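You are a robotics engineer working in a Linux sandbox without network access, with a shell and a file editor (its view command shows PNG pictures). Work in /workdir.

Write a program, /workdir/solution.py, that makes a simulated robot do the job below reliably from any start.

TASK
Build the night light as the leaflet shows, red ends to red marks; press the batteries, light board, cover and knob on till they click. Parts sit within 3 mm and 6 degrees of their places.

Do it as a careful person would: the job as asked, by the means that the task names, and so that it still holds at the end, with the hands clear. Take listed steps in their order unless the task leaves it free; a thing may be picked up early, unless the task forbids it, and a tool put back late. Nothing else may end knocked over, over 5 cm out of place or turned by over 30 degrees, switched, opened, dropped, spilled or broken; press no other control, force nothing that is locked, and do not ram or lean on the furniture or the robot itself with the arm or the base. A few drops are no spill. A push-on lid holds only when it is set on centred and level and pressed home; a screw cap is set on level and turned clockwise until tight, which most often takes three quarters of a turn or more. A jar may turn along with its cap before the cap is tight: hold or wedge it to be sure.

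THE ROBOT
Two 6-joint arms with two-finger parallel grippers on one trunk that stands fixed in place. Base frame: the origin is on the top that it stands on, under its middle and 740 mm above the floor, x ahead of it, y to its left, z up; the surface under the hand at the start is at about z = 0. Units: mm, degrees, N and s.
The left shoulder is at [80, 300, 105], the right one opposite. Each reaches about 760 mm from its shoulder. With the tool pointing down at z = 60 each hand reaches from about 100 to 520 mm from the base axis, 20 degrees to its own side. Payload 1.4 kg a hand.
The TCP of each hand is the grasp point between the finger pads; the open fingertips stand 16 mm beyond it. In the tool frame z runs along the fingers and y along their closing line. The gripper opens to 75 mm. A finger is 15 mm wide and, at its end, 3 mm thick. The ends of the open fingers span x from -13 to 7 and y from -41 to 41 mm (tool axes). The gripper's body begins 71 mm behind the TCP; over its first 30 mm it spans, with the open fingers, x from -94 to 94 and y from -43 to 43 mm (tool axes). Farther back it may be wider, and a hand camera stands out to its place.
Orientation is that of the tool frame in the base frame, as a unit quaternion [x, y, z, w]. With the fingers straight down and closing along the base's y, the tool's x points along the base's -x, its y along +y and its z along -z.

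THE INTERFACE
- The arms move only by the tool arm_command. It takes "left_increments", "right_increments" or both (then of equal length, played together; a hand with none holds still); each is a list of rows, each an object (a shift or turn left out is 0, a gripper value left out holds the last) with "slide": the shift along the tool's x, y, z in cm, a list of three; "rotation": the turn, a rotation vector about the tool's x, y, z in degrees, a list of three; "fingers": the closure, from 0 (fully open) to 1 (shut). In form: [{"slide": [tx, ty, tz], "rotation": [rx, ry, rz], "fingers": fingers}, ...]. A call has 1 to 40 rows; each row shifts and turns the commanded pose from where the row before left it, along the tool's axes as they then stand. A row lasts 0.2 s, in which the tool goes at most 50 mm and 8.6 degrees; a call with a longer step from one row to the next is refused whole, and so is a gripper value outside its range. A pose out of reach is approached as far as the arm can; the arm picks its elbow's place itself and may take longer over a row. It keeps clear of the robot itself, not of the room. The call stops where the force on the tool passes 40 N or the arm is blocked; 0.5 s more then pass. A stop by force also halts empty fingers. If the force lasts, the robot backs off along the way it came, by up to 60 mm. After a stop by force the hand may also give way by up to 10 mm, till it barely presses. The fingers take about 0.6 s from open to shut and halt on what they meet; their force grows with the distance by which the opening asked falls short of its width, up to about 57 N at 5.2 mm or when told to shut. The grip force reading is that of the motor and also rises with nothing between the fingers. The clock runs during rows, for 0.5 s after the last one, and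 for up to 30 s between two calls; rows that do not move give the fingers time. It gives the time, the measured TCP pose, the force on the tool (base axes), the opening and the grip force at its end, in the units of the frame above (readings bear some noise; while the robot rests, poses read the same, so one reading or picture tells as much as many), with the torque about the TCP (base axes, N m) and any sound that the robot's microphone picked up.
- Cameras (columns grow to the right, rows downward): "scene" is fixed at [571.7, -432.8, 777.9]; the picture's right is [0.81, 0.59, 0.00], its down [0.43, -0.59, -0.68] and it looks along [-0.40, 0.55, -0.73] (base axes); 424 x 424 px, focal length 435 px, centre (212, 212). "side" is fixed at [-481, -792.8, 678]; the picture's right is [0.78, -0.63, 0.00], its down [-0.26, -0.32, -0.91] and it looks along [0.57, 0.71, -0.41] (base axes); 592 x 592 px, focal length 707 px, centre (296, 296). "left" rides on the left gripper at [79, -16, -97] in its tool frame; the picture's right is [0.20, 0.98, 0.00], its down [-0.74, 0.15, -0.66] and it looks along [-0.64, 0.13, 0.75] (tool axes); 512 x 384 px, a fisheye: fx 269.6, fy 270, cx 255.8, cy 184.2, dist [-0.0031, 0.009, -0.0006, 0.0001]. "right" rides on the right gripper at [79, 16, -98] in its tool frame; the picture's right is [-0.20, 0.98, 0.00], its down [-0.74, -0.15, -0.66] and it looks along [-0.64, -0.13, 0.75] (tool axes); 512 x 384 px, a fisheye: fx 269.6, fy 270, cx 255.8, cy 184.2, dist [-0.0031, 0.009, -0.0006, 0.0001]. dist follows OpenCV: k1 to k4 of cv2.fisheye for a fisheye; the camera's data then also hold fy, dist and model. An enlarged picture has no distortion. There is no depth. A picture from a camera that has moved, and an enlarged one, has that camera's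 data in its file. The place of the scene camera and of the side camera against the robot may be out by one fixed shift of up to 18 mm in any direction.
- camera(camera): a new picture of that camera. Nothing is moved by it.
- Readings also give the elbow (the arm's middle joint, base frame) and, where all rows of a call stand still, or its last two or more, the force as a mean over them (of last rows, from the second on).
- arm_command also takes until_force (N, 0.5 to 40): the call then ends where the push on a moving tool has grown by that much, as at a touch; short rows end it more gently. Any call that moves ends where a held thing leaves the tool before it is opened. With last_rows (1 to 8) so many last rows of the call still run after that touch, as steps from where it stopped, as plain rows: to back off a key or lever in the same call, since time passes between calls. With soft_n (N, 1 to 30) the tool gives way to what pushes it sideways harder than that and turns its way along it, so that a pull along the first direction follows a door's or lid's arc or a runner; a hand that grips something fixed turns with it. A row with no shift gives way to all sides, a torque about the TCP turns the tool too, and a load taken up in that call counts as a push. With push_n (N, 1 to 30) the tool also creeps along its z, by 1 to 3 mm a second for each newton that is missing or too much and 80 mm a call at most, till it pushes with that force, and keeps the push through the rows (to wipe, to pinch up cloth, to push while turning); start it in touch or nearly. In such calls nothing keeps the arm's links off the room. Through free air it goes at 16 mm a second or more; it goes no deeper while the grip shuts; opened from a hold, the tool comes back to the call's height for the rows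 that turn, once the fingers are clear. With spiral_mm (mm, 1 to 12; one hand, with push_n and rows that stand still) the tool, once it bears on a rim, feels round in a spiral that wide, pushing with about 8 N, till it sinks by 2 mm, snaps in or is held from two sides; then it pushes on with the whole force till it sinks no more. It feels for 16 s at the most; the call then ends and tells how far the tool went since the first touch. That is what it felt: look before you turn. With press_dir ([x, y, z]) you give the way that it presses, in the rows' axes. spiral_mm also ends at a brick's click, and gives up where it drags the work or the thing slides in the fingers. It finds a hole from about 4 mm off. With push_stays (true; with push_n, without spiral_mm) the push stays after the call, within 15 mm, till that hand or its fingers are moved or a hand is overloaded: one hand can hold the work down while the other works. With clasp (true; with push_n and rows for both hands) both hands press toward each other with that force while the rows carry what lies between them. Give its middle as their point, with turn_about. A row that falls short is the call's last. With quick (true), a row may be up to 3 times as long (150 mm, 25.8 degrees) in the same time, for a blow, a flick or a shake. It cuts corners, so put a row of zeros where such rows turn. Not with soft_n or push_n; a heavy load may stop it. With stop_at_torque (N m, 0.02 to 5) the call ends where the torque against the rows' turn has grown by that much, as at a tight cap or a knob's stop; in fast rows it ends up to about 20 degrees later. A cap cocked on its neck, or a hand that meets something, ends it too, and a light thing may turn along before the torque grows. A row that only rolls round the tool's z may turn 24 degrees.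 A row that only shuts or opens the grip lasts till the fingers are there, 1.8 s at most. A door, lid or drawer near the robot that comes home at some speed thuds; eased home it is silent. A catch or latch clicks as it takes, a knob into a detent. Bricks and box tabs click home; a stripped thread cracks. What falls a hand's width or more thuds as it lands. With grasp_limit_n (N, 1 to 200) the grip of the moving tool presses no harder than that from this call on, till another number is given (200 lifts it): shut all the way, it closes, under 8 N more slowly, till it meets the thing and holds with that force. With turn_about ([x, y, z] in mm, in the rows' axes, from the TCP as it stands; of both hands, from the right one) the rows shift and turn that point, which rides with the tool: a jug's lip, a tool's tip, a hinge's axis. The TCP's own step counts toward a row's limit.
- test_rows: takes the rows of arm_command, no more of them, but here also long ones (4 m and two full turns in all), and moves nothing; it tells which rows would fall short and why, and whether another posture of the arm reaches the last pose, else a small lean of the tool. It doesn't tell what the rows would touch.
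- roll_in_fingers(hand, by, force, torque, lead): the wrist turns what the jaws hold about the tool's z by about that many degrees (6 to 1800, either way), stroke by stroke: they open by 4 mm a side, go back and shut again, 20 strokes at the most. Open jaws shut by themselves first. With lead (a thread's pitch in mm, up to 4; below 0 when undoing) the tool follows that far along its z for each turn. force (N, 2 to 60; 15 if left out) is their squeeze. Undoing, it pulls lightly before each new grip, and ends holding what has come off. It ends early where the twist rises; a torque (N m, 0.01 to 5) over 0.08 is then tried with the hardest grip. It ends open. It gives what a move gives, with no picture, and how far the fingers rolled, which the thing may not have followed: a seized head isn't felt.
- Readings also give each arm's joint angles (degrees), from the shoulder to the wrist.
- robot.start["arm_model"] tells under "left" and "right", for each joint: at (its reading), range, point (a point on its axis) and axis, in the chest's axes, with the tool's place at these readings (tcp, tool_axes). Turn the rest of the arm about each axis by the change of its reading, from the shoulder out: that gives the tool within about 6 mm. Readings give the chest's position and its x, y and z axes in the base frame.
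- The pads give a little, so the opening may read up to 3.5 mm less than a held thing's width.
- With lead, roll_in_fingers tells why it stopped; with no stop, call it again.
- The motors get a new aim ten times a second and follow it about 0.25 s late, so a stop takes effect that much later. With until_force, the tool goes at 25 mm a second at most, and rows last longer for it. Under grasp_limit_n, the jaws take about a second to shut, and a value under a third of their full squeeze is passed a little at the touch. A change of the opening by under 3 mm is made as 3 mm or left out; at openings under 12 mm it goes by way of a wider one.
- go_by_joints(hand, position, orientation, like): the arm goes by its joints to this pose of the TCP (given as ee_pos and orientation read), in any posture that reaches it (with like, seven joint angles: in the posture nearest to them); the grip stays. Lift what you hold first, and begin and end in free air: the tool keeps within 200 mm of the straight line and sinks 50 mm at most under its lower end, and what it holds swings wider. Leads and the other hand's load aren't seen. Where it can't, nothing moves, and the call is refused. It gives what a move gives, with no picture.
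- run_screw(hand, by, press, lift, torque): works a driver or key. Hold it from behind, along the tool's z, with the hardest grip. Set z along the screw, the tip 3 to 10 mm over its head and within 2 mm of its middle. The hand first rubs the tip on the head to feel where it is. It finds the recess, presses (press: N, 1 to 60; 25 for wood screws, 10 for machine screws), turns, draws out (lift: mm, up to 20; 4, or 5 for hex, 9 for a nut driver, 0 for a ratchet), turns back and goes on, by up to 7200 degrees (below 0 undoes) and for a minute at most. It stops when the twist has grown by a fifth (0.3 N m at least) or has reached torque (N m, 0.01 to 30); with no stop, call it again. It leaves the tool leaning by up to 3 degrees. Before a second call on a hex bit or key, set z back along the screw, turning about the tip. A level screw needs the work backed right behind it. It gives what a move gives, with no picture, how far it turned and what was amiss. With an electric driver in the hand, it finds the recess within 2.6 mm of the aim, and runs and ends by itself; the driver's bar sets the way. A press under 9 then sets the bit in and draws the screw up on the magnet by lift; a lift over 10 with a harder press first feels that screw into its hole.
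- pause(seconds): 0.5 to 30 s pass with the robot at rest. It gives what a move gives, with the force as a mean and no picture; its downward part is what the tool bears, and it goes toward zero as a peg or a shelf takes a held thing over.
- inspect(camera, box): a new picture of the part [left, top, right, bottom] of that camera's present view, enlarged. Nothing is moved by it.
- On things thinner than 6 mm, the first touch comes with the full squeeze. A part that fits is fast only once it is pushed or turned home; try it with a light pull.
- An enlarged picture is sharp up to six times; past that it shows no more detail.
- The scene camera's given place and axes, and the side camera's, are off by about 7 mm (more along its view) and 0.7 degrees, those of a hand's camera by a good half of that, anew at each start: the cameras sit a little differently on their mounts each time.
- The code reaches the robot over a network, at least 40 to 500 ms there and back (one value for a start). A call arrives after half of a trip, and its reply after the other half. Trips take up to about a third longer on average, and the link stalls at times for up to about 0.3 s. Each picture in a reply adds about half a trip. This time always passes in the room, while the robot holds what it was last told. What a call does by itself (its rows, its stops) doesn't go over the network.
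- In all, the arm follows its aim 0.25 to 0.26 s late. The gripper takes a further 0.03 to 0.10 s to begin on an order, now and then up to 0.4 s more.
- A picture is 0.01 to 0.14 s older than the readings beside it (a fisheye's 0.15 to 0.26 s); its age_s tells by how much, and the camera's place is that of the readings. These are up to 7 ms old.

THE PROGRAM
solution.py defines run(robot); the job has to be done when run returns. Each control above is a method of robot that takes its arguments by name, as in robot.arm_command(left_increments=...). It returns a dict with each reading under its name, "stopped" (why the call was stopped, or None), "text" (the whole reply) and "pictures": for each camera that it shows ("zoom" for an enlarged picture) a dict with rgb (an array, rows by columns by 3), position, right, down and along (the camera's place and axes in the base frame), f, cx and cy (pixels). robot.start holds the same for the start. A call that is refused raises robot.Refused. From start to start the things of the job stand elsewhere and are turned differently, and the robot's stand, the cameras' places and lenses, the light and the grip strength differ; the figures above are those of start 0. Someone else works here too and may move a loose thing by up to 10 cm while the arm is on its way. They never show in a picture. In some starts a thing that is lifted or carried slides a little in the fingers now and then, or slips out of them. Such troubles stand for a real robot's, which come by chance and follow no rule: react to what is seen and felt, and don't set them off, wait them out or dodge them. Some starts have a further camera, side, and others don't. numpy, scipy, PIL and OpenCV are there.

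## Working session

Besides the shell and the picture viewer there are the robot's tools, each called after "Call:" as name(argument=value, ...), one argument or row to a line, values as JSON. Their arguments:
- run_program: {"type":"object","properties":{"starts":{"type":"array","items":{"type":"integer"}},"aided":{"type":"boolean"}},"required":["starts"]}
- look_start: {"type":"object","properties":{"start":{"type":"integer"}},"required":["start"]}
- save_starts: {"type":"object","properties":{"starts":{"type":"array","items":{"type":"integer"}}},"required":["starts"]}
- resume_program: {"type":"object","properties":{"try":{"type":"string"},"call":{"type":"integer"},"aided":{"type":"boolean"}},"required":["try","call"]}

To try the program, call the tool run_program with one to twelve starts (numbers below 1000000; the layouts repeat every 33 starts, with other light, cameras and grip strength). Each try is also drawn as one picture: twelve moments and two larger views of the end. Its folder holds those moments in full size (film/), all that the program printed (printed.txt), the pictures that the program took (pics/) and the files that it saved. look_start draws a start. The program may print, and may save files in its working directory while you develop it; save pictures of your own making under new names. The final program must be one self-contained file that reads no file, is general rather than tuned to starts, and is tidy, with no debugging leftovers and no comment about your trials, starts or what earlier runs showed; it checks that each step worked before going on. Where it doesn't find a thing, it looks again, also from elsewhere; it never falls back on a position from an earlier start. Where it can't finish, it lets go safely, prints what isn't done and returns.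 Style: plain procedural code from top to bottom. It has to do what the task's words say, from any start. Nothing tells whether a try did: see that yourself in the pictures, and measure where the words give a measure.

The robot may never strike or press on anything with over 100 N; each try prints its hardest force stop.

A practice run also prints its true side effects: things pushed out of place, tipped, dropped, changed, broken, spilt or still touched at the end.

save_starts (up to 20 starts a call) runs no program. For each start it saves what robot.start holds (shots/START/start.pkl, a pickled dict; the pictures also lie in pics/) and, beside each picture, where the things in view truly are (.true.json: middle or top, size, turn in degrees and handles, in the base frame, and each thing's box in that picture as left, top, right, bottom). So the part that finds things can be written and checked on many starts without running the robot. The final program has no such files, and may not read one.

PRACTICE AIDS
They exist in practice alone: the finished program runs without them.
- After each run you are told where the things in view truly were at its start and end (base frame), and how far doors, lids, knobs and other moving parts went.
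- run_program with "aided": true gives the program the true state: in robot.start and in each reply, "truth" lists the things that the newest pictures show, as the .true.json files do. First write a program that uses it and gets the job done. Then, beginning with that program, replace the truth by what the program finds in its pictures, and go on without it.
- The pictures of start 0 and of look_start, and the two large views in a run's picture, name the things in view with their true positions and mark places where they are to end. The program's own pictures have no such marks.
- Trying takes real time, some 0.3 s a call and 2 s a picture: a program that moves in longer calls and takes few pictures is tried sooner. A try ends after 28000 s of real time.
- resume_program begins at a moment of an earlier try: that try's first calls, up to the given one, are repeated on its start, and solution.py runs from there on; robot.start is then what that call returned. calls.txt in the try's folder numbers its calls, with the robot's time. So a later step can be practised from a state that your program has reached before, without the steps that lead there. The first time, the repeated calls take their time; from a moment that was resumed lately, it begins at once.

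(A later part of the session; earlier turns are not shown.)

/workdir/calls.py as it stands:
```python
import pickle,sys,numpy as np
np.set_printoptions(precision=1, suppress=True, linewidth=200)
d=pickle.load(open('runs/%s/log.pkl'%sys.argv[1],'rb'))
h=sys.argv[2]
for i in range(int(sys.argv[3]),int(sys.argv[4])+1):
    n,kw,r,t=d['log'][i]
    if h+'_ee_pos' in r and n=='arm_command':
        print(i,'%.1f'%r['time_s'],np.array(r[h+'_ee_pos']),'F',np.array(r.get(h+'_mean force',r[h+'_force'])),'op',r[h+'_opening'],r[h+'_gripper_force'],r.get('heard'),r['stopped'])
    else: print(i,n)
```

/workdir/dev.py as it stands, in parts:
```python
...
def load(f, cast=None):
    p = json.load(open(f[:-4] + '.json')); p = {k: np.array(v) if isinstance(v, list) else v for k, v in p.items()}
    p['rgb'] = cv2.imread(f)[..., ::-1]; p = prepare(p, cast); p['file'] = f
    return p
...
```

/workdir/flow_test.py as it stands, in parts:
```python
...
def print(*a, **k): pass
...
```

```bash
cd /workdir && cat lib/50_room.py
```

```text
# ---------------------------------------------------------------- keeping clear

def along(T, start, end, radius, count):
    """A row of balls (x, y, z, radius) fixed to the frames T."""
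    centres = apply(T, np.linspace(start, end, count))
    return np.concatenate([centres, np.full(centres.shape[:-1] + (1,), float(radius))], -1)


def hand_balls(hand, opening):
    """Balls (x, y, z, radius) that cover the hand, in the tool's frame."""
    finger = ((14, -3.5, 4.5, 1.5, 2), (8, -9, 4, 2.2, 2.5), (2, -14, 3.5, 2.6, 3), (-5, -20, 3, 3.3, 4),
              (-13, -26, 2, 4.4, 5), (-24, -35, 0, 7, 8), (-36, -45, -2, 10, 11), (-52, -80, -5, 14, 17))
    balls = [(x, side * (opening / 2 + y), z, r) for z, x0, x1, y, r in finger for x in np.linspace(x0, x1, 3) for side in (-1, 1)]
    balls += [(x, y, -78, 25) for x in (-76, -44, -12) for y in (-27, 27)] + [(-44, 0, -112, 38), (-44, 0, -145, 38)]
    return np.array(balls + [(x, -SIDE[hand] * y, z, r) for x, y, z, r in ((84, 16, -106, 25), (52, 8, -114, 16), (20, 0, -120, 18))])


def load_balls(name, grip):
    """Small balls along the edges of a held thing, in the tool's frame."""
    points = MODELS[name]["points"]
    low, high = points.min(0), points.max(0)
    grid = box(*(np.linspace(a, b, 2 + int((b - a) / 35)) for a, b in zip(low, high)))
    return np.c_[apply(grip, grid), np.ones(len(grid))]


def body_balls(job, hand, q, balls):
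    """At the joint angles q: the balls of the upper arm, and those of the rest of the arm with the given tool balls."""
    upper, fore, wrist, housing, tool = true_frames(arm_errors(job, hand), q, hand)
    centres = apply(tool, balls[:, :3])
    outer = [np.concatenate([centres, np.broadcast_to(balls[:, 3:], centres.shape[:-1] + (1,))], -1),
             along(wrist, (0, 0, 0), (-25, 0, WRIST), 55, 2), along(fore, (-45, 0, 20), (-10, 0, FORE - 50), 48, 5)]
    return along(upper, (0, 0, 0), (0, 0, UPPER), 48, 6), np.concatenate(outer, -2)


def robot_balls(job, hand, parked=False):
    """Balls that cover the other arm, the pole between the arms and their feet."""
    other = OTHER[hand]
    q, balls, berth = job["arms"][other]["q"], hand_balls(other, job["arms"][other]["opening"]), 0
    if not holds_out(job, other):
        q, balls, berth = PARKED[other] if parked else q, hand_balls(other, 75)[36:], 16
    pole = [along(np.eye(4), (0, 0, 20), (0, 0, 60), 58, 2), along(np.eye(4), (-15, 0, 80), (-165, 0, 600), 36, 14)]
    feet = [along(FOOT[h], (0, 0, -75), (0, 0, 0), 58, 3) for h in SIDE] + [along(FOOT[h], (3, -82, -69), (3, 82, -69), 38, 6) for h in SIDE]
    return np.vstack([np.vstack(body_balls(job, other, q, balls)) + (0, 0, 0, berth), *pole, *feet])


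def surroundings(job, hand, without=None, parked=False):
    """What an arm has to keep clear of, without one thing if so told, and with the other arm where it is or parked."""
    shapes = [(BULK[name], T) for name, T in thing_poses(job).items() if name != without] + [(PLATE, FOOT[h] @ shift(z=-105)) for h in SIDE]
    planes = [model["planes"] @ inv(T) for model, T in shapes]
    unknown = [name for name in BULK if name not in (*thing_poses(job), "rest", *(arm["holds"] for arm in job["arms"].values()))]
    floor = max([BULK[name]["points"][:, 2].max() + 8 for name in unknown], default=0.0)
    starts = np.cumsum([0] + [len(p) for p in planes])
    return {"planes": np.vstack(planes).astype(np.float32), "balls": robot_balls(job, hand, parked),
            "first": np.concatenate([start + model["first"] for start, (model, _) in zip(starts, shapes)]),
            "bounds": ConvexHull(job["known ground"]).equations, "floor": floor}


def outside(shape, points):
    """About how far the points are from a shape; below zero inside it."""
    heights = points.astype(np.float32) @ shape["planes"][:, :3].T + shape["planes"][:, 3]
    return np.maximum.reduceat(heights, shape["first"], axis=-1).min(-1)


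def beyond_ground(room, points):
    """How far the points lie outside the part of the table that is known to be open."""
    return (points[..., :2] @ room["bounds"][:, :2].T + room["bounds"][:, 2]).max(-1)


def clearance(job, hand, q, balls, room):
    """Least distance between the arm and the room at each of the joint angles q.

    Height over the table counts for less up to where the small things end, as one of them may have been moved."""
    upper, outer = body_balls(job, hand, q, balls)
    centres, radii, n = outer[..., :3], outer[..., 3], len(balls)
    free = np.minimum(outside(room, centres), WALL_GAP - beyond_ground(room, centres))
    floor = np.minimum(room["floor"], 140 + np.maximum(centres[..., 0] - 60, 0))
    free = np.minimum(free, centres[..., 2] - floor + 1.5 * (radii < 3.5))
    squares = np.sum(centres ** 2, -1)[..., None] + np.sum(room["balls"][:, :3] ** 2, -1) - 2 * centres @ room["balls"][:, :3].T
    free = np.minimum(free, (np.sqrt(np.abs(squares)) - room["balls"][:, 3]).min(-1))
    own = length(centres[..., :n, None, :] - upper[..., None, :, :3]) - upper[..., None, :, 3]
    free[..., :n] = np.minimum(free[..., :n], own.min(-1))
    height = np.interp((centres[..., 2] - radii).min(-1), (12, 67, 1000), (12, 24, 957))
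    return np.minimum((free - radii).min(-1), height)


PLATE = model_of([(box((-40, 40), (-102, 102), (0, 12)), "dark")])
OTHER = {"left": "right", "right": "left"}
WALL_GAP = 175.0


def escape(job, hand, q, balls, room):
    """Small steps that lead from the joint angles q out of a narrow place."""
    steps, free = [q], clearance(job, hand, q[None], balls, room)[0]
    while free < 24 and len(steps) < 14:
        tool = frames(steps[-1], hand)[-1]
        out = UP - tool[:3, 2]
        ways = np.vstack([UP, -tool[:3, 2], out, job["random"].normal(0.4 * out, 1, (100, 3))])
        turns = job["random"].normal(0, 1.2, (len(ways), 6)) * (0, 0, 0, 1, 1, 1) * (np.arange(len(ways)) > 2)[:, None]
        ways = 9 * ways / length(ways)[:, None]
        q = solve_joints(shift(*ways.T) @ tool @ nudge(turns), hand)
        after = clearance(job, hand, q, balls, room)
        fit = (joint_room(q) > min(1.5, joint_room(steps[-1]))) & (after > free - 0.5)
        if not fit.any():
            break
        best = np.where(fit, after + 0.15 * ways @ out, -np.inf).argmax()
        steps, free = steps + [q[best]], after[best]
    return steps


def route(job, hand, goal, balls, room):
    """Joint angles to pass on the way to the goal, or None where no clear way is found."""
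    out, into = (escape(job, hand, q, balls, room) for q in (job["arms"][hand]["q"], goal))
    stops = way_between(job, hand, out[-1], into[-1], balls, room)
    return stops and out[1:] + stops + into[-2::-1]


def way_between(job, hand, start, goal, balls, room):
    """Grow a tree of clear moves from either end till the two meet, then cut the corners."""
    random, ends = job["random"], clearance(job, hand, np.array([start, goal]), balls, room)

    def toward(a, b, margin):
        """The clear part of the straight way from a to b, and whether that is all of it."""
        q = np.linspace(a, b, 2 + int(np.abs((b - a) * JOINT_TRAVEL).sum() / 16))
        near = [end - 1.0 + 0.08 * np.abs((q - p) * JOINT_TRAVEL).sum(-1) for end, p in zip(ends, (start, goal))]
        need = np.minimum(margin, np.minimum(*near))
        for k in range(1, len(q), 12):
            blocked = clearance(job, hand, q[k:k + 12], balls, room) < need[k:k + 12]
            if blocked.any():
                return q[:k + blocked.argmax()], False
        return q, True

    def nearest(tree, q):
        return tree[length((np.array([way[-1] for way in tree]) - q) * JOINT_TRAVEL).argmin()]

    trees, aim = ([[start]], [[goal]]), goal
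    for n, margin in enumerate(np.linspace(22, 12, 700)):
        way = nearest(trees[n % 2], aim)
        clear, _ = toward(way[-1], aim, margin)
        way = way + [clear[len(clear) * 3 // 4]]
        other = nearest(trees[1 - n % 2], way[-1])
        if toward(way[-1], other[-1], margin)[1]:
            break
        trees[n % 2].append(way)
        aim = start + random.uniform(-0.2, 1.2, 6) * (goal - start) + random.normal(0, 1, 6) * random.uniform(4, 30)
        aim = np.clip(aim + random.uniform(0, 1) * (PARKED[hand] - aim) * (0, 1, 1, 1, 1, 0), *(JOINT_RANGE + [[3], [-3]]))
    else:
        return None
    stops = way + other[::-1] if n % 2 == 0 else other + way[::-1]
    for _ in range(3):
        points = [q for a, b in zip(stops, stops[1:]) for q in np.linspace(a, b, 3, endpoint=False)][::-1]
        stops = stops[-1:]
        while points:
            last = next((k for k in range(len(points) - 1, 0, -1) if toward(stops[-1], points[k], margin)[1]), 0)
            stops, points = stops + [points[last]], points[last + 1:]
        if len(stops) == 2:
            return [goal]
    return stops[-2::-1]


JOINT_TRAVEL = np.array([6.5, 6.5, 6.0, 4.5, 3.0, 2.0])
PARKED = {hand: np.array([8 * side, -35, 88, 80, 0, 0]) for hand, side in SIDE.items()}
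```

```bash
cd /workdir && cat lib/55_motion.py
```

```text
# ---------------------------------------------------------------- moving

FRICTION = 0.18
STIFFNESS = np.array([80, 80, 80, 10, 10, 10])


class Trouble(Exception):
    """The job cannot be finished."""


class Setback(Exception):
    """A step did not work; it is to be planned anew."""


def read_pose(reply, hand):
    return pose(Rotation.from_quat(reply[hand + "_orientation"]).as_matrix(), reply[hand + "_ee_pos"])


def take_readings(job, reply):
    for hand, arm in job["arms"].items():
        arm["read"] = read_pose(reply, hand)
        arm["q"] = solve_joints(arm["read"], hand)
        arm["opening"] = reply[hand + "_opening"]
        arm["force"] = np.array(reply.get(hand + "_mean force", reply[hand + "_force"]))
    heard = str(reply.get("heard"))
    job["clicked"] = (job["clicked"] or "snap" in heard or "click" in heard) and "pop" not in heard


def send(job, hand, joints, opening=None, **options):
    """Command the arm through these joint angles. Tells whether it went through all of them.

    A stop leaves the aim where the arm is; a row that falls short leaves it somewhere along that row."""
    arm = job["arms"][hand]
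    aims = np.vstack([arm["aim"], joints])
    poses = frames(aims, hand)[-1]
    rows = [{"slide": (step[:3] / 10).tolist(), "rotation": step[3:].tolist()} for step in gap(poses[:-1], poses[1:]).round(6)]
    if opening is not None:
        rows[0]["fingers"] = float(np.clip(1 - opening / 75, 0, 1))
    for k in range(0, len(rows), 40):
        reply = job["robot"].arm_command(**{hand + "_increments": rows[k:k + 40]}, **options)
        take_readings(job, reply)
        short = re.search(r"as far as the arm can: row (\d+)", reply["text"])
        arm["aim"] = arm["q"] if reply["stopped"] else aims[min(k + 40, len(rows))]
        if short and not reply["stopped"]:
            arm["aim"] = np.clip(arm["q"], *np.sort(aims[k + int(short[1]) - 1:][:2], axis=0))
        SAY(job, '  STOPPED', reply["stopped"] or short, arm["opening"], only=reply["stopped"] or short)
        if arm["holds"] and arm["opening"] < 0.4 * arm["width"] and not job["clicked"]:
            name, arm["holds"] = arm["holds"], None
            job["last seen"][name] = held_pose(job, hand)[:3, 3]
            forget(job, name)
            raise Setback("the " + name + " slipped out of the fingers")
        if reply["stopped"] or short:
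            return False
    return True


def learn_droop(arm, moved):
    """In free air a joint trails its aim by its droop, and by its friction in the way that it moved.

    If it seems to trail by much without any force, the aim is not what it was taken to be."""
    if length(arm["force"]) < 5:
        arm["aim"] = np.clip(arm["aim"], arm["q"] - 1.2, arm["q"] + 1.2)
    lag = arm["aim"] - arm["q"]
    droop = arm["droop"] + 0.6 * ramp(np.abs(moved), 0.1, 0.3) * (lag - FRICTION * np.sign(moved) - arm["droop"])
    arm["droop"] = np.clip(np.clip(droop, lag - 1.5 * FRICTION, lag + 1.5 * FRICTION), -2.5, 2.5)


def glide(job, hand, goal, stride=10.0, free=True, opening=None, bias=0.0, **options):
    """Move the tool straight to a true pose, by at most stride mm a row. bias is added to the aims of the joints."""
    arm, start = job["arms"][hand], tool_pose(job, hand)
    step, before = gap(start, goal), arm["q"]
    count = int(max(length(step[:3]) / stride, length(step[3:]) / 3)) + 1
    path = true_joints(arm_errors(job, hand), start @ nudge(step * np.arange(1, count + 1)[:, None] / count), hand)
    path += arm["droop"] + bias + FRICTION * np.clip((path - before) / 0.25, -1, 1)
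    lead = np.linspace(arm["aim"], path[0], 2 + int(np.abs(path[0] - arm["aim"]).max() / 3))[1:-1]
    through = send(job, hand, np.vstack([lead, path, path[-1], path[-1]]), opening, **options)
    if free and through:
        learn_droop(arm, arm["q"] - before)
    return through


def settle(job, hand, goal, within=0.7, point=(0, 0, 0), tries=5):
    """Steer by the readings until a point of the tool is where it is at the true pose goal."""
    for _ in range(tries):
        miss = gap(tool_pose(job, hand) @ shift(*point), goal @ shift(*point))
        if length(miss[:3]) < within and length(miss[3:]) < 0.8:
            return True
        glide(job, hand, goal)
    SAY(job, '    unsettled', miss)
    return False


def swing(job, hand, stops, stride=35.0, **options):
    """Move by the joints through these stops. Tells whether the arm got there."""
    arm, joints = job["arms"][hand], []
    q = arm["aim"]
    for stop in np.array(stops) + arm["droop"]:
        path = frames(np.linspace(q, stop, 41), hand)[-1]
        steps = gap(path[:-1], path[1:])
        count = int(1.5 * 40 * max(length(steps[:, :3]).max() / stride, length(steps[:, 3:]).max() / 8)) + 1
        ease = np.arange(1, count + 1) / count
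        joints += list(q + (stop - q) * (ease ** 2 * (3 - 2 * ease))[:, None])
        moved, q = stop - q, stop
    if send(job, hand, np.array(joints + joints[-1:]), **options):
        learn_droop(arm, moved / 5)
    return np.abs(q - arm["q"]).max() < 4


def arm_balls(job, hand, opening=None):
    """Balls that cover a hand and what it holds."""
    arm = job["arms"][hand]
    balls = hand_balls(hand, max(arm["opening"], opening or 0))
    return np.vstack([balls, load_balls(arm["holds"], arm["grip"])]) if arm["holds"] else balls


def travel(job, hand, goal, opening=None):
    """Go round whatever is in the way to the joint angles goal. Tells whether the arm got there."""
    for _ in range(3):
        stops = route(job, hand, goal, arm_balls(job, hand, opening), surroundings(job, hand))
        if stops and swing(job, hand, stops, 25.0 if job["arms"][hand]["holds"] else 40.0, opening=opening):
            return True
    return False


def park(job, hand):
    return holds_out(job, hand) or length(job["arms"][hand]["q"] - PARKED[hand]) < 3 or travel(job, hand, PARKED[hand])


def set_fingers(job, hand, opening, **options):
    send(job, hand, [job["arms"][hand]["aim"]] * 3, opening, **options)


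def yielding(job, hand, force, point):
    """By how many degrees the aims of the joints must lead them to press with this force at a point of the tool."""
    places = (frames(job["arms"][hand]["q"] + 0.01 * np.eye(7, 6, -1), hand)[-1] @ shift(*point))[:, :3, 3]
    levers = (places[1:] - places[0]) / np.radians(0.01) / 1000
    return np.degrees(levers @ force / STIFFNESS)
```

```bash
cd /workdir && cat lib/60_grips.py
```

```text
# ---------------------------------------------------------------- choosing a grip

def grip_pose(x, y, tip, heading, pitch):
    """The tool in a part's frame: fingertips down to the height tip over (x, y), pitched about their closing line."""
    tool = turn(Z, heading) @ DOWN @ turn(Y, pitch)
    lowest = apply(tool, [(-5, 0, 16), (6, 0, 16), (-17, 0, 2)])[:, 2].min()
    pad = apply(tool, (0, 0, 11))
    return shift(x - pad[0], y - pad[1], tip - lowest) @ tool


def grips_from(side, spots, pitches, steepest=35):
    """Grips on the side of a part that is up in the frame side: the tool's pose in the part's frame, the way out from there,
    the width, a cost, and whether the part can be fitted so."""
    return [{"tool": side @ grip_pose(x, y, tip, heading, pitch), "out": side[:3, 2], "width": width,
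             "cost": cost + 0.4 * abs(pitch) + 0.01 * pitch ** 2, "fits": fits and abs(pitch) <= steepest}
            for x, y, tip, heading, width, cost, fits in spots for pitch in pitches]


def panel_grips(name):
    """A panel is fitted by its top. One that has fallen may be taken by a side or the foot, or, lying flat, by two edges."""
    tips = {"wave": ((0, 32), (30, 32)), "hill": ((35, 55),), "mountain": ((0, 78), (36, 76)),
            "sun": ((0, 105), (20, 96), (28, 96), (50, 66))}[name]
    spots = [(x, 0, tip, 0, 4.0, abs(x) * 0.3, True) for offset, tip in tips for x in sorted({offset, -offset})]
    grips, coarse = grips_from(np.eye(4), spots, np.arange(-75, 76, 5.0), 75), np.arange(-60, 61, 15.0)
    for way in (-1, 1):
        spots = [(-way * z, 0, 40, 0, 4.0, -15, False) for z in (25, panel_top(name, 60) - 12)]
        grips += grips_from(turn(Y, 90 * way), spots, coarse)
    grips += grips_from(turn(Y, 180), [(x, 0, tip, 0, 4.0, 0, False) for x, tip in ((0, -20), (-48, -34), (48, -34))], coarse)
    spans = [(0, 3.5, 90, 60.0), (0, 7, 90, 60.0)]
    for x in {"wave": (0, -45, 45), "hill": (0, -38, 38), "mountain": (), "sun": (-51, 51)}[name]:
        foot, top = TAB * (abs(x) > 30), panel_top(name, x + np.arange(-5, 6)).max()
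        spans.append((x, (foot + top) / 2, 0, top - foot))
    spots = [(x, z, tip, heading + flip, width, 30 + 5 * tip + 0.2 * abs(x), False)
             for x, z, heading, width in spans for flip in (0, 180) for tip in (-1, -2.5)]
    return grips + grips_from(turn(X, 90), spots, (-45, -30, -15, 0, 15, 30, 45))


def grips_of(name):
    if name in PANELS:
        return panel_grips(name)
    if name in BATTERIES:
        spots = [(x, 0, -5.3, heading, 14.2, abs(x) * 2, x == 0) for x in (0, -12, 12) for heading in (0, 180)]
        spots += [(0, 0, -5.3, heading, 50.0, 30, False) for heading in (90, -90)]
    elif name == "board":
        spots = [(x, 0, 6.5, heading, 36.0, abs(x), abs(x) < 15) for x in (0, -10, 10, -30, 30) for heading in (0, 180)]
    elif name == "cover":
        spots = [(x, 19, 33.5, heading, 49.4, abs(x), abs(x) < 15) for x in (0, -12, 12, -25, 25) for heading in (0, 180)]
    else:
        spots = [(0, 0, 4.0, 0, 21.8, 0, True)]
    return grips_from(np.eye(4), spots, np.arange(-90 if name == "knob" else -60, 36, 5.0))


def stances_of(name, purpose):
    """How the hand may be turned about a part to "take", "fit" or "lay" it: the turns, what they add to its height, their costs.

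    A turn either leaves the part as it looks, or leans it by what it will put up with."""
    spins = np.arange(0, 360, 15) if name == "knob" else (0, 180) if name in PANELS else (0,)
    if name in PANELS:
        leans, lift, cost = (0, -2.5, 2.5), 0.0, 8.0
    elif name in BATTERIES:
        leans, lift, cost = (0, -10, 10, -20, 20) + (-30, 30) * (purpose != "fit"), 0.17 * (purpose == "take"), 1.0
    else:
        leans, lift, cost = (0, 20, 32, 44) if (name, purpose) == ("knob", "lay") else (0,), 0.17, 0.5
    spins, leans = (v.ravel() for v in np.meshgrid(spins, leans))
    lifts = lift * np.abs(leans)
    shallow = (lifts > 4) & (purpose == "take")
    return turn(Z, spins) @ turn(Y if name == "knob" else X, leans), lifts, cost * np.abs(leans) + 100 * shallow


GRIPS = {name: grips_of(name) for name in PLACES}
TOUCHES = grips_from(np.eye(4), [(0, 0, 0, heading, 0.0, 10 * (heading % 180 > 0), True) for heading in range(0, 360, 30)],
                     np.arange(-60, 31, 10.0))
TIPS = (0, 0, 16)
RISE = {"first battery": 38, "second battery": 38, "board": 30, "cover": 55, "knob": 28, **{name: 20 for name in PANELS}}
PLAY = {"take": 12, "fit": 7, "lay": 8}
UNFIT = -2000.0
REGRIP = {name: -250.0 if name in PANELS else -70.0 for name in PLACES}


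def rate_grips(job, hand, name, where, grips, purpose):
    """How well the hand gets to each grip on the part at the pose where, out of it, and straight up from there.

    Gives for each grip a score (UNFIT where it does not, very low where the fingertips brush something on their way in,
    lower where it was tried before), and the turn, the lift and the way out of its best stance."""
    turns, lifts, costs = stances_of(name, purpose)
    tools = shift(z=lifts) @ where @ turns @ np.array([grip["tool"] for grip in grips])[:, None]
    ups = outs = np.broadcast_to(UP, tools.shape[:2] + (3,))
    if name in PANELS and purpose == "take":
        outs = np.einsum("sij,gj->gsi", (where @ turns)[:, :3, :3], [grip["out"] for grip in grips])
    ways = RISE[name] * np.array([0 * ups, 0.5 * outs, outs, ups])
    q = true_joints(arm_errors(job, hand), shift(*np.moveaxis(ways, -1, 0)) @ tools, hand)
    reach = joint_room(q).min(0)
    score = np.full(reach.shape, UNFIT)
    room = surroundings(job, hand, name, parked=True)
    widths = np.array([grip["width"] for grip in grips])[:, None]
    for width in np.unique(widths):
        fit = (widths == width) & (reach > 1.5)
        if fit.any():
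            balls = hand_balls(hand, min(75, width + PLAY[purpose]))
            free, wide = (clearance(job, hand, q[:, fit], some, room).min(0) for some in (balls, balls[30:]))
            merit = 3 * np.minimum(wide, 12) + 4 * np.minimum(reach[fit], 8) + 5 * np.minimum(free, 1)
            brushes = (free > -4) & (wide > -0.5) & (purpose == "take")
            score[fit] = np.where(free > -0.5, merit, np.where(brushes, merit - 300 + 30 * free, UNFIT))
    for tried in job["arms"][hand]["tried"]:
        unlike = length(gap(tried, tools) / np.repeat((40, 25), 3))
        score -= 50 * np.exp(-unlike ** 2)
    best = (score - costs).argmax(1)
    return (score - costs).max(1), turns[best], lifts[best], outs[np.arange(len(grips)), best]


def rate_held(job, hand, where, purpose):
    """How well the hand brings the part that it holds to the pose where, and how the part is then turned."""
    arm = job["arms"][hand]
    scores, turns, lifts, _ = rate_grips(job, hand, arm["holds"], where, [{"tool": inv(arm["grip"]), "width": arm["width"]}], purpose)
    return scores[0], shift(z=lifts[0]) @ turns[0]


def best_pick(job, name, where, fit_scores, grips=None):
    """The best way to take a part from the pose where. fit_scores rates, for each hand that may, every grip at the part's place."""
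    grips, picks = grips or GRIPS[name], []
    for hand, later in fit_scores.items():
        scores, turns, lifts, outs = rate_grips(job, hand, name, where, grips, "take")
        scores += np.maximum(later, REGRIP[name]) - [grip["cost"] for grip in grips]
        k = scores.argmax()
        picks.append({"hand": hand, "grip": grips[k], "turn": turns[k], "lift": lifts[k], "out": outs[k],
                      "score": scores[k], "direct": later[k] > REGRIP[name]})
    return max(picks, key=lambda pick: pick["score"])


def rate_place(job, name):
    fits = [grip["fits"] for grip in GRIPS[name]]
    return {hand: np.where(fits, rate_grips(job, hand, name, place_of(job, name), GRIPS[name], "fit")[0], UNFIT) for hand in SIDE}


def choose_halt(job, hand):
    """A free spot on the table where the hand can lay the part that it holds, to take it anew: its pose there, and the turn."""
    name = job["arms"][hand]["holds"]
    random, fit_scores, room = job["random"], rate_place(job, name), surroundings(job, hand)
    spots = GROUND + random.uniform(-20, 20, GROUND.shape) * (1, 1, 0)
    free = np.minimum(outside(room, spots + (0, 0, 5)), length(spots[:, :2]) - 60) - length(BULK[name]["points"][:, :2]).max()
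    fitter = max(SIDE, key=lambda h: fit_scores[h].max())
    weights = ramp(free, 0, 50) * (beyond_ground(room, spots) < 20) * (spots[:, 0] > 60)
    weights = weights * np.prod([ramp(FROM_FOOT[h], 120, 220) * ramp(FROM_FOOT[h], 540, 380) for h in (hand, fitter)], 0)
    best = UNFIT / 2, None, None
    for n, spot in enumerate(spots[random.choice(len(spots), 150, p=(weights + 1e-9) / (weights + 1e-9).sum())]):
        T = shift(*spot[:2], height_of(job, name)) @ turn(Z, random.uniform(-180, 180))
        score, like = rate_held(job, hand, T, "lay")
        if score > 0 and weights.max() > 0:
            score += best_pick(job, name, T, fit_scores)["score"] - 0.03 * length(spot - tool_pose(job, hand)[:3, 3])
            best = max(best, (score, T, like), key=lambda halt: halt[0])
        if best[0] > 200 - 2 * n:
            break
    return best[1:]


def choose_meeting(job, giver):
    """Joint angles at which a hand can hold out its panel in mid-air, and how the other hand then takes it."""
    arm, random, taker = job["arms"][giver], job["random"], OTHER[giver]
    name, count = arm["holds"], 4000
    fit_scores = {taker: rate_place(job, name)[taker]}
    poses = shift(*random.uniform((150, -120, 160), (450, 120, 360), (count, 3)).T)
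    poses[:, :3, :3] = Rotation.from_quat(random.normal(0, 1, (count, 4))).as_matrix()
    q = true_joints(arm_errors(job, giver), poses @ inv(arm["grip"]), giver)
    poses, q = poses[joint_room(q) > 8], q[joint_room(q) > 8]
    clear = clearance(job, giver, q, arm_balls(job, giver), surroundings(job, giver, parked=True)) > 40
    best = None, {"score": UNFIT / 2}
    for T, joints in zip(poses[clear][:40], q[clear]):
        meeting = {**job, "anchors": {**job["anchors"], name: T}, "arms": {**job["arms"], giver: {**arm, "q": joints}}}
        best = max(best, (joints, best_pick(meeting, name, T, fit_scores)), key=lambda plan: plan[1]["score"])
    return best
```

```bash
cd /workdir && python3 - <<'E'
import pickle, numpy as np
np.set_printoptions(precision=1, suppress=True, linewidth=200)
d=pickle.load(open('runs/043_start107/log.pkl','rb'))
for i in (83,84,85,91,99,100):
    n,kw,r,t=d['log'][i]
    print(i,n); print(r.get('text','')[:900]); print('-----')
E
python3 calls.py 043_start107 left 78 100; cat body_fit.py | head -60; ls runs/022*
```

```text
83 inspect
3.65 times; it has an f, cx and cy of its own
-----
84 arm_command
time_s: 177.4
left_ee_pos: [125.6, 236.0, 64.0]
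left_orientation: [0.582, 0.753, -0.165, -0.261]
left_force: [0.7, -1.2, 0.4]
left_torque: [-0.01, 0.06, 0.01]
left_opening: 28.3
left_gripper_force: 0.0
left_joint angles: [34.0, 0.6, 0.0, 130.8, 81.2, 73.7, -46.2]
left_elbow: [78.9, 286.8, 369.0]
left hand out of reach, approached as far as the arm can: row 34 (row 34: the arm would meet the robot's body; short by 5.0 mm and 1.0 degrees)
right_ee_pos: [233.4, -323.7, 320.4]
right_orientation: [0.064, 0.914, -0.027, 0.399]
right_force: [0.2, 0.8, 0.4]
right_torque: [-0.03, 0.0, 0.0]
right_opening: 22.8
right_gripper_force: 0.1
right_joint angles: [-7.9, -34.9, 0.0, 88.1, 79.8, 90.0, 0.2]
right_elbow: [-70.1, -282.1, 321.3]
left joints allow a turn about the tool's z of: [60.0, -30.0]
chest position: [-0.0, -0.1, 105.0]
chest axes: [[1.0, 0.0, 0.0], [0.0, 1.0, 0.0], [0.0, 0.0, 1.0]]
-----
85 arm_command
time_s: 180.3
left_ee_pos: [126.8, 231.0, 64.0]
left_orientation: [0.584, 0.756, -0.159, -0.249]
left_force: [0.2, 0.8, 0.4]
left_torque: [0.01, 0.03, 0.03]
left_opening: 28.3
left_gripper_force: 0.0
left_joint angles: [35.3, -0.2, 0.0, 130.5, 80.3, 73.5, -44.6]
left_elbow: [74.9, 288.9, 368.9]
left hand out of reach, approached as far as the arm can: row 10 (row 10: the arm would meet the robot's body; short by 9.0 mm and 2.0 degrees)
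right_ee_pos: [233.4, -323.7, 320.4]
right_orientation: [0.064, 0.914, -0.027, 0.399]
right_force: [-0.7, 0.4, 0.3]
right_torque: [0.0, -0.02, 0.0]
right_opening: 22.8
right_gripper_force: 0.0
right_joint angles: [-7.9, -34.9, 0.0, 88.1, 79.8, 90.0, 0.2]
right_elbow: [-70.1, -282.1, 321.3]
left joints allow a turn about the tool's z of: [70.0, -30.0]
chest position: [-0.0, -0.1, 105.0]
chest axes: [[1.0, 0.0, 0.0], [0.0, 1.0, 0.0], [0.0, 0.0, 1.0]]
-----
91 arm_command
time_s: 188.4
left_ee_pos: [126.0, 216.8, 62.1]
left_orientation: [0.589, 0.74, -0.123, -0.3]
left_force: [1.3, 0.0, 0.4]
left_torque: [0.02, 0.03, 0.02]
left_opening: 28.3
left_gripper_force: 0.0
left_joint angles: [42.1, 7.1, 0.0, 126.7, 81.2, 74.4, -39.9]
left_elbow: [98.9, 265.1, 367.1]
left hand out of reach, approached as far as the arm can: row 1 (row 1: the arm would meet the robot's body; short by 6.0 mm and 0.0 degrees)
right_ee_pos: [233.3, -323.7, 320.4]
right_orientation: [0.064, 0.914, -0.027, 0.399]
right_force: [-0.1, -0.6, 0.4]
right_torque: [-0.02, -0.03, -0.02]
right_opening: 22.8
right_gripper_force: 0.1
right_joint angles: [-7.9, -34.9, 0.0, 88.1, 79.8, 90.0, 0.2]
right_elbow: [-70.1, -282.1, 321.3]
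left joints allow a turn about the tool's z of: [70.0, -160.0]
chest position: [-0.0, -0.1, 105.0]
chest axes: [[1.0, 0.0, 0.0], [0.0, 1.0, 0.0], [0.0, 0.0, 1.0]]
-----
99 inspect
4.31 times; it has an f, cx and cy of its own
-----
100 arm_command
time_s: 207.6
left_ee_pos: [128.5, 226.0, 60.3]
left_orientation: [0.58, 0.739, -0.131, -0.318]
left_force: [1.4, -0.3, -0.4]
left_torque: [0.03, 0.03, 0.0]
left_opening: 28.3
left_gripper_force: 0.1
left_joint angles: [39.1, 8.8, 0.0, 127.1, 82.0, 75.1, -42.3]
left_elbow: [107.0, 262.1, 366.0]
left hand out of reach, approached as far as the arm can: row 24 (row 24: the arm would meet the robot's body; short by 8.0 mm and 3.0 degrees)
right_ee_pos: [233.3, -323.8, 320.4]
right_orientation: [0.064, 0.914, -0.027, 0.399]
right_force: [0.4, 0.6, 0.4]
right_torque: [0.02, 0.01, 0.01]
right_opening: 22.8
right_gripper_force: 0.0
right_joint angles: [-7.9, -34.9, 0.0, 88.1, 79.8, 90.0, 0.2]
right_elbow: [-70.1, -282.1, 321.3]
left joints allow a turn about the tool's z of: [10.0, 0.0]
chest position: [-0.0, -0.1, 105.0]
chest axes: [[1.0, 0.0, 0.0], [0.0, 1.0, 0.0], [0.0, 0.0, 1.0]]
-----
78 inspect
79 162.8 [180.4 135.6 226.9] F [ 0.2 -0.8 -1.9] op 28.3 0.0 None None
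80 camera
81 inspect
82 169.3 [162.2 202.2  87.7] F [0.2 0.4 0.8] op 28.3 0.0 None None
83 inspect
84 177.4 [125.6 236.   64. ] F [ 0.7 -1.2  0.4] op 28.3 0.0 None None
85 180.3 [126.8 231.   64. ] F [0.2 0.8 0.4] op 28.3 0.0 None None
86 inspect
87 185.5 [126.1 216.9  62. ] F [-0.1  0.5  0.6] op 28.3 0.1 None None
88 inspect
89 187.0 [126.  216.8  62.1] F [ 1.3 -0.6  0.3] op 28.3 0.1 None None
90 inspect
91 188.4 [126.  216.8  62.1] F [1.3 0.  0.4] op 28.3 0.0 None None
92 189.4 [126.  216.8  62.1] F [-0.1 -0.7  0.2] op 28.3 0.1 None None
93 190.4 [126.  216.8  62.1] F [1.  0.1 0.6] op 28.3 0.0 None None
94 191.4 [125.9 216.8  62.1] F [ 1.  -0.7 -0.3] op 28.3 0.0 None None
95 192.8 [125.9 216.9  62.1] F [ 0.7 -0.3  0.2] op 28.3 0.1 None None
96 193.7 [125.9 216.9  62.1] F [ 1.6 -0.2  0.2] op 28.3 0.0 None None
97 199.1 [174.2 158.6 148.7] F [-0.4  0.3 -1.1] op 28.3 0.1 None None
98 camera
99 inspect
100 207.6 [128.5 226.   60.3] F [ 1.4 -0.3 -0.4] op 28.3 0.1 None None
from lib import *
import re, collections
D = pickle.load(open('runs/022_start0/body.pkl','rb'))
why = collections.Counter(); S = []
for hand, op, P, txt in D:
    m = re.search(r'\(row (\d+): ([^;]*);', txt)
    why[m[2] if m else txt[:30]] += 1
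    if m and "robot's body" in m[2] and int(m[1]) > 13: S.append((hand, op, P[int(m[1]) - 2], P[int(m[1]) - 1]))
    elif not m: S.append((hand, op, P[-1], None))
print(why, len(S))
job = {'state': np.zeros(200)}
parts = {'low': along(np.eye(4), (0, 0, 20), (0, 0, 60), 58, 2), 'pole': along(np.eye(4), (-15, 0, 80), (-165, 0, 600), 36, 14), 'feet': np.vstack([along(FOOT[h], (0, 0, -80), (0, 0, -20), 50, 3) for h in SIDE])}
def free_of(hand, op, T):
    _, o = body_balls(job, hand, solve_joints(T, hand), hand_balls(hand, op))
    r = {k: (length(o[:, None, :3] - b[:, :3]) - o[:, 3:] - b[:, 3]).min(1) for k, b in parts.items()}
    r['plate'] = np.min([((o[:, :3] @ (PLATE['planes'] @ inv(FOOT[h] @ shift(z=-105)))[:, :3].T + (PLATE['planes'] @ inv(FOOT[h] @ shift(z=-105)))[:, 3]).max(1)) - o[:, 3] for h in SIDE], 0)
    return r
if __name__ == '__main__':
    rows = collections.defaultdict(list)
    for hand, op, good, bad in S:
        r = free_of(hand, op, good); k = min(r, key=lambda k: r[k].min()); i = r[k].argmin()
        kind = 'finger' if i < 48 else 'body' if i < 56 else 'cam' if i < 59 else 'arm'
        own = (good[1, 3] > 0) == (hand == 'left')
        rows[k, kind, own if k in ('feet', 'plate') else '', op if kind == 'finger' else 0, bad is not None].append(r[k].min())
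    for k in sorted(rows, key=str): print(k, len(rows[k]), np.percentile(rows[k], [0, 10, 50, 90, 100]).round())
body.pkl
calls.txt
film
film.png
log.pkl
pics
printed.txt
said.txt
solution.py
```

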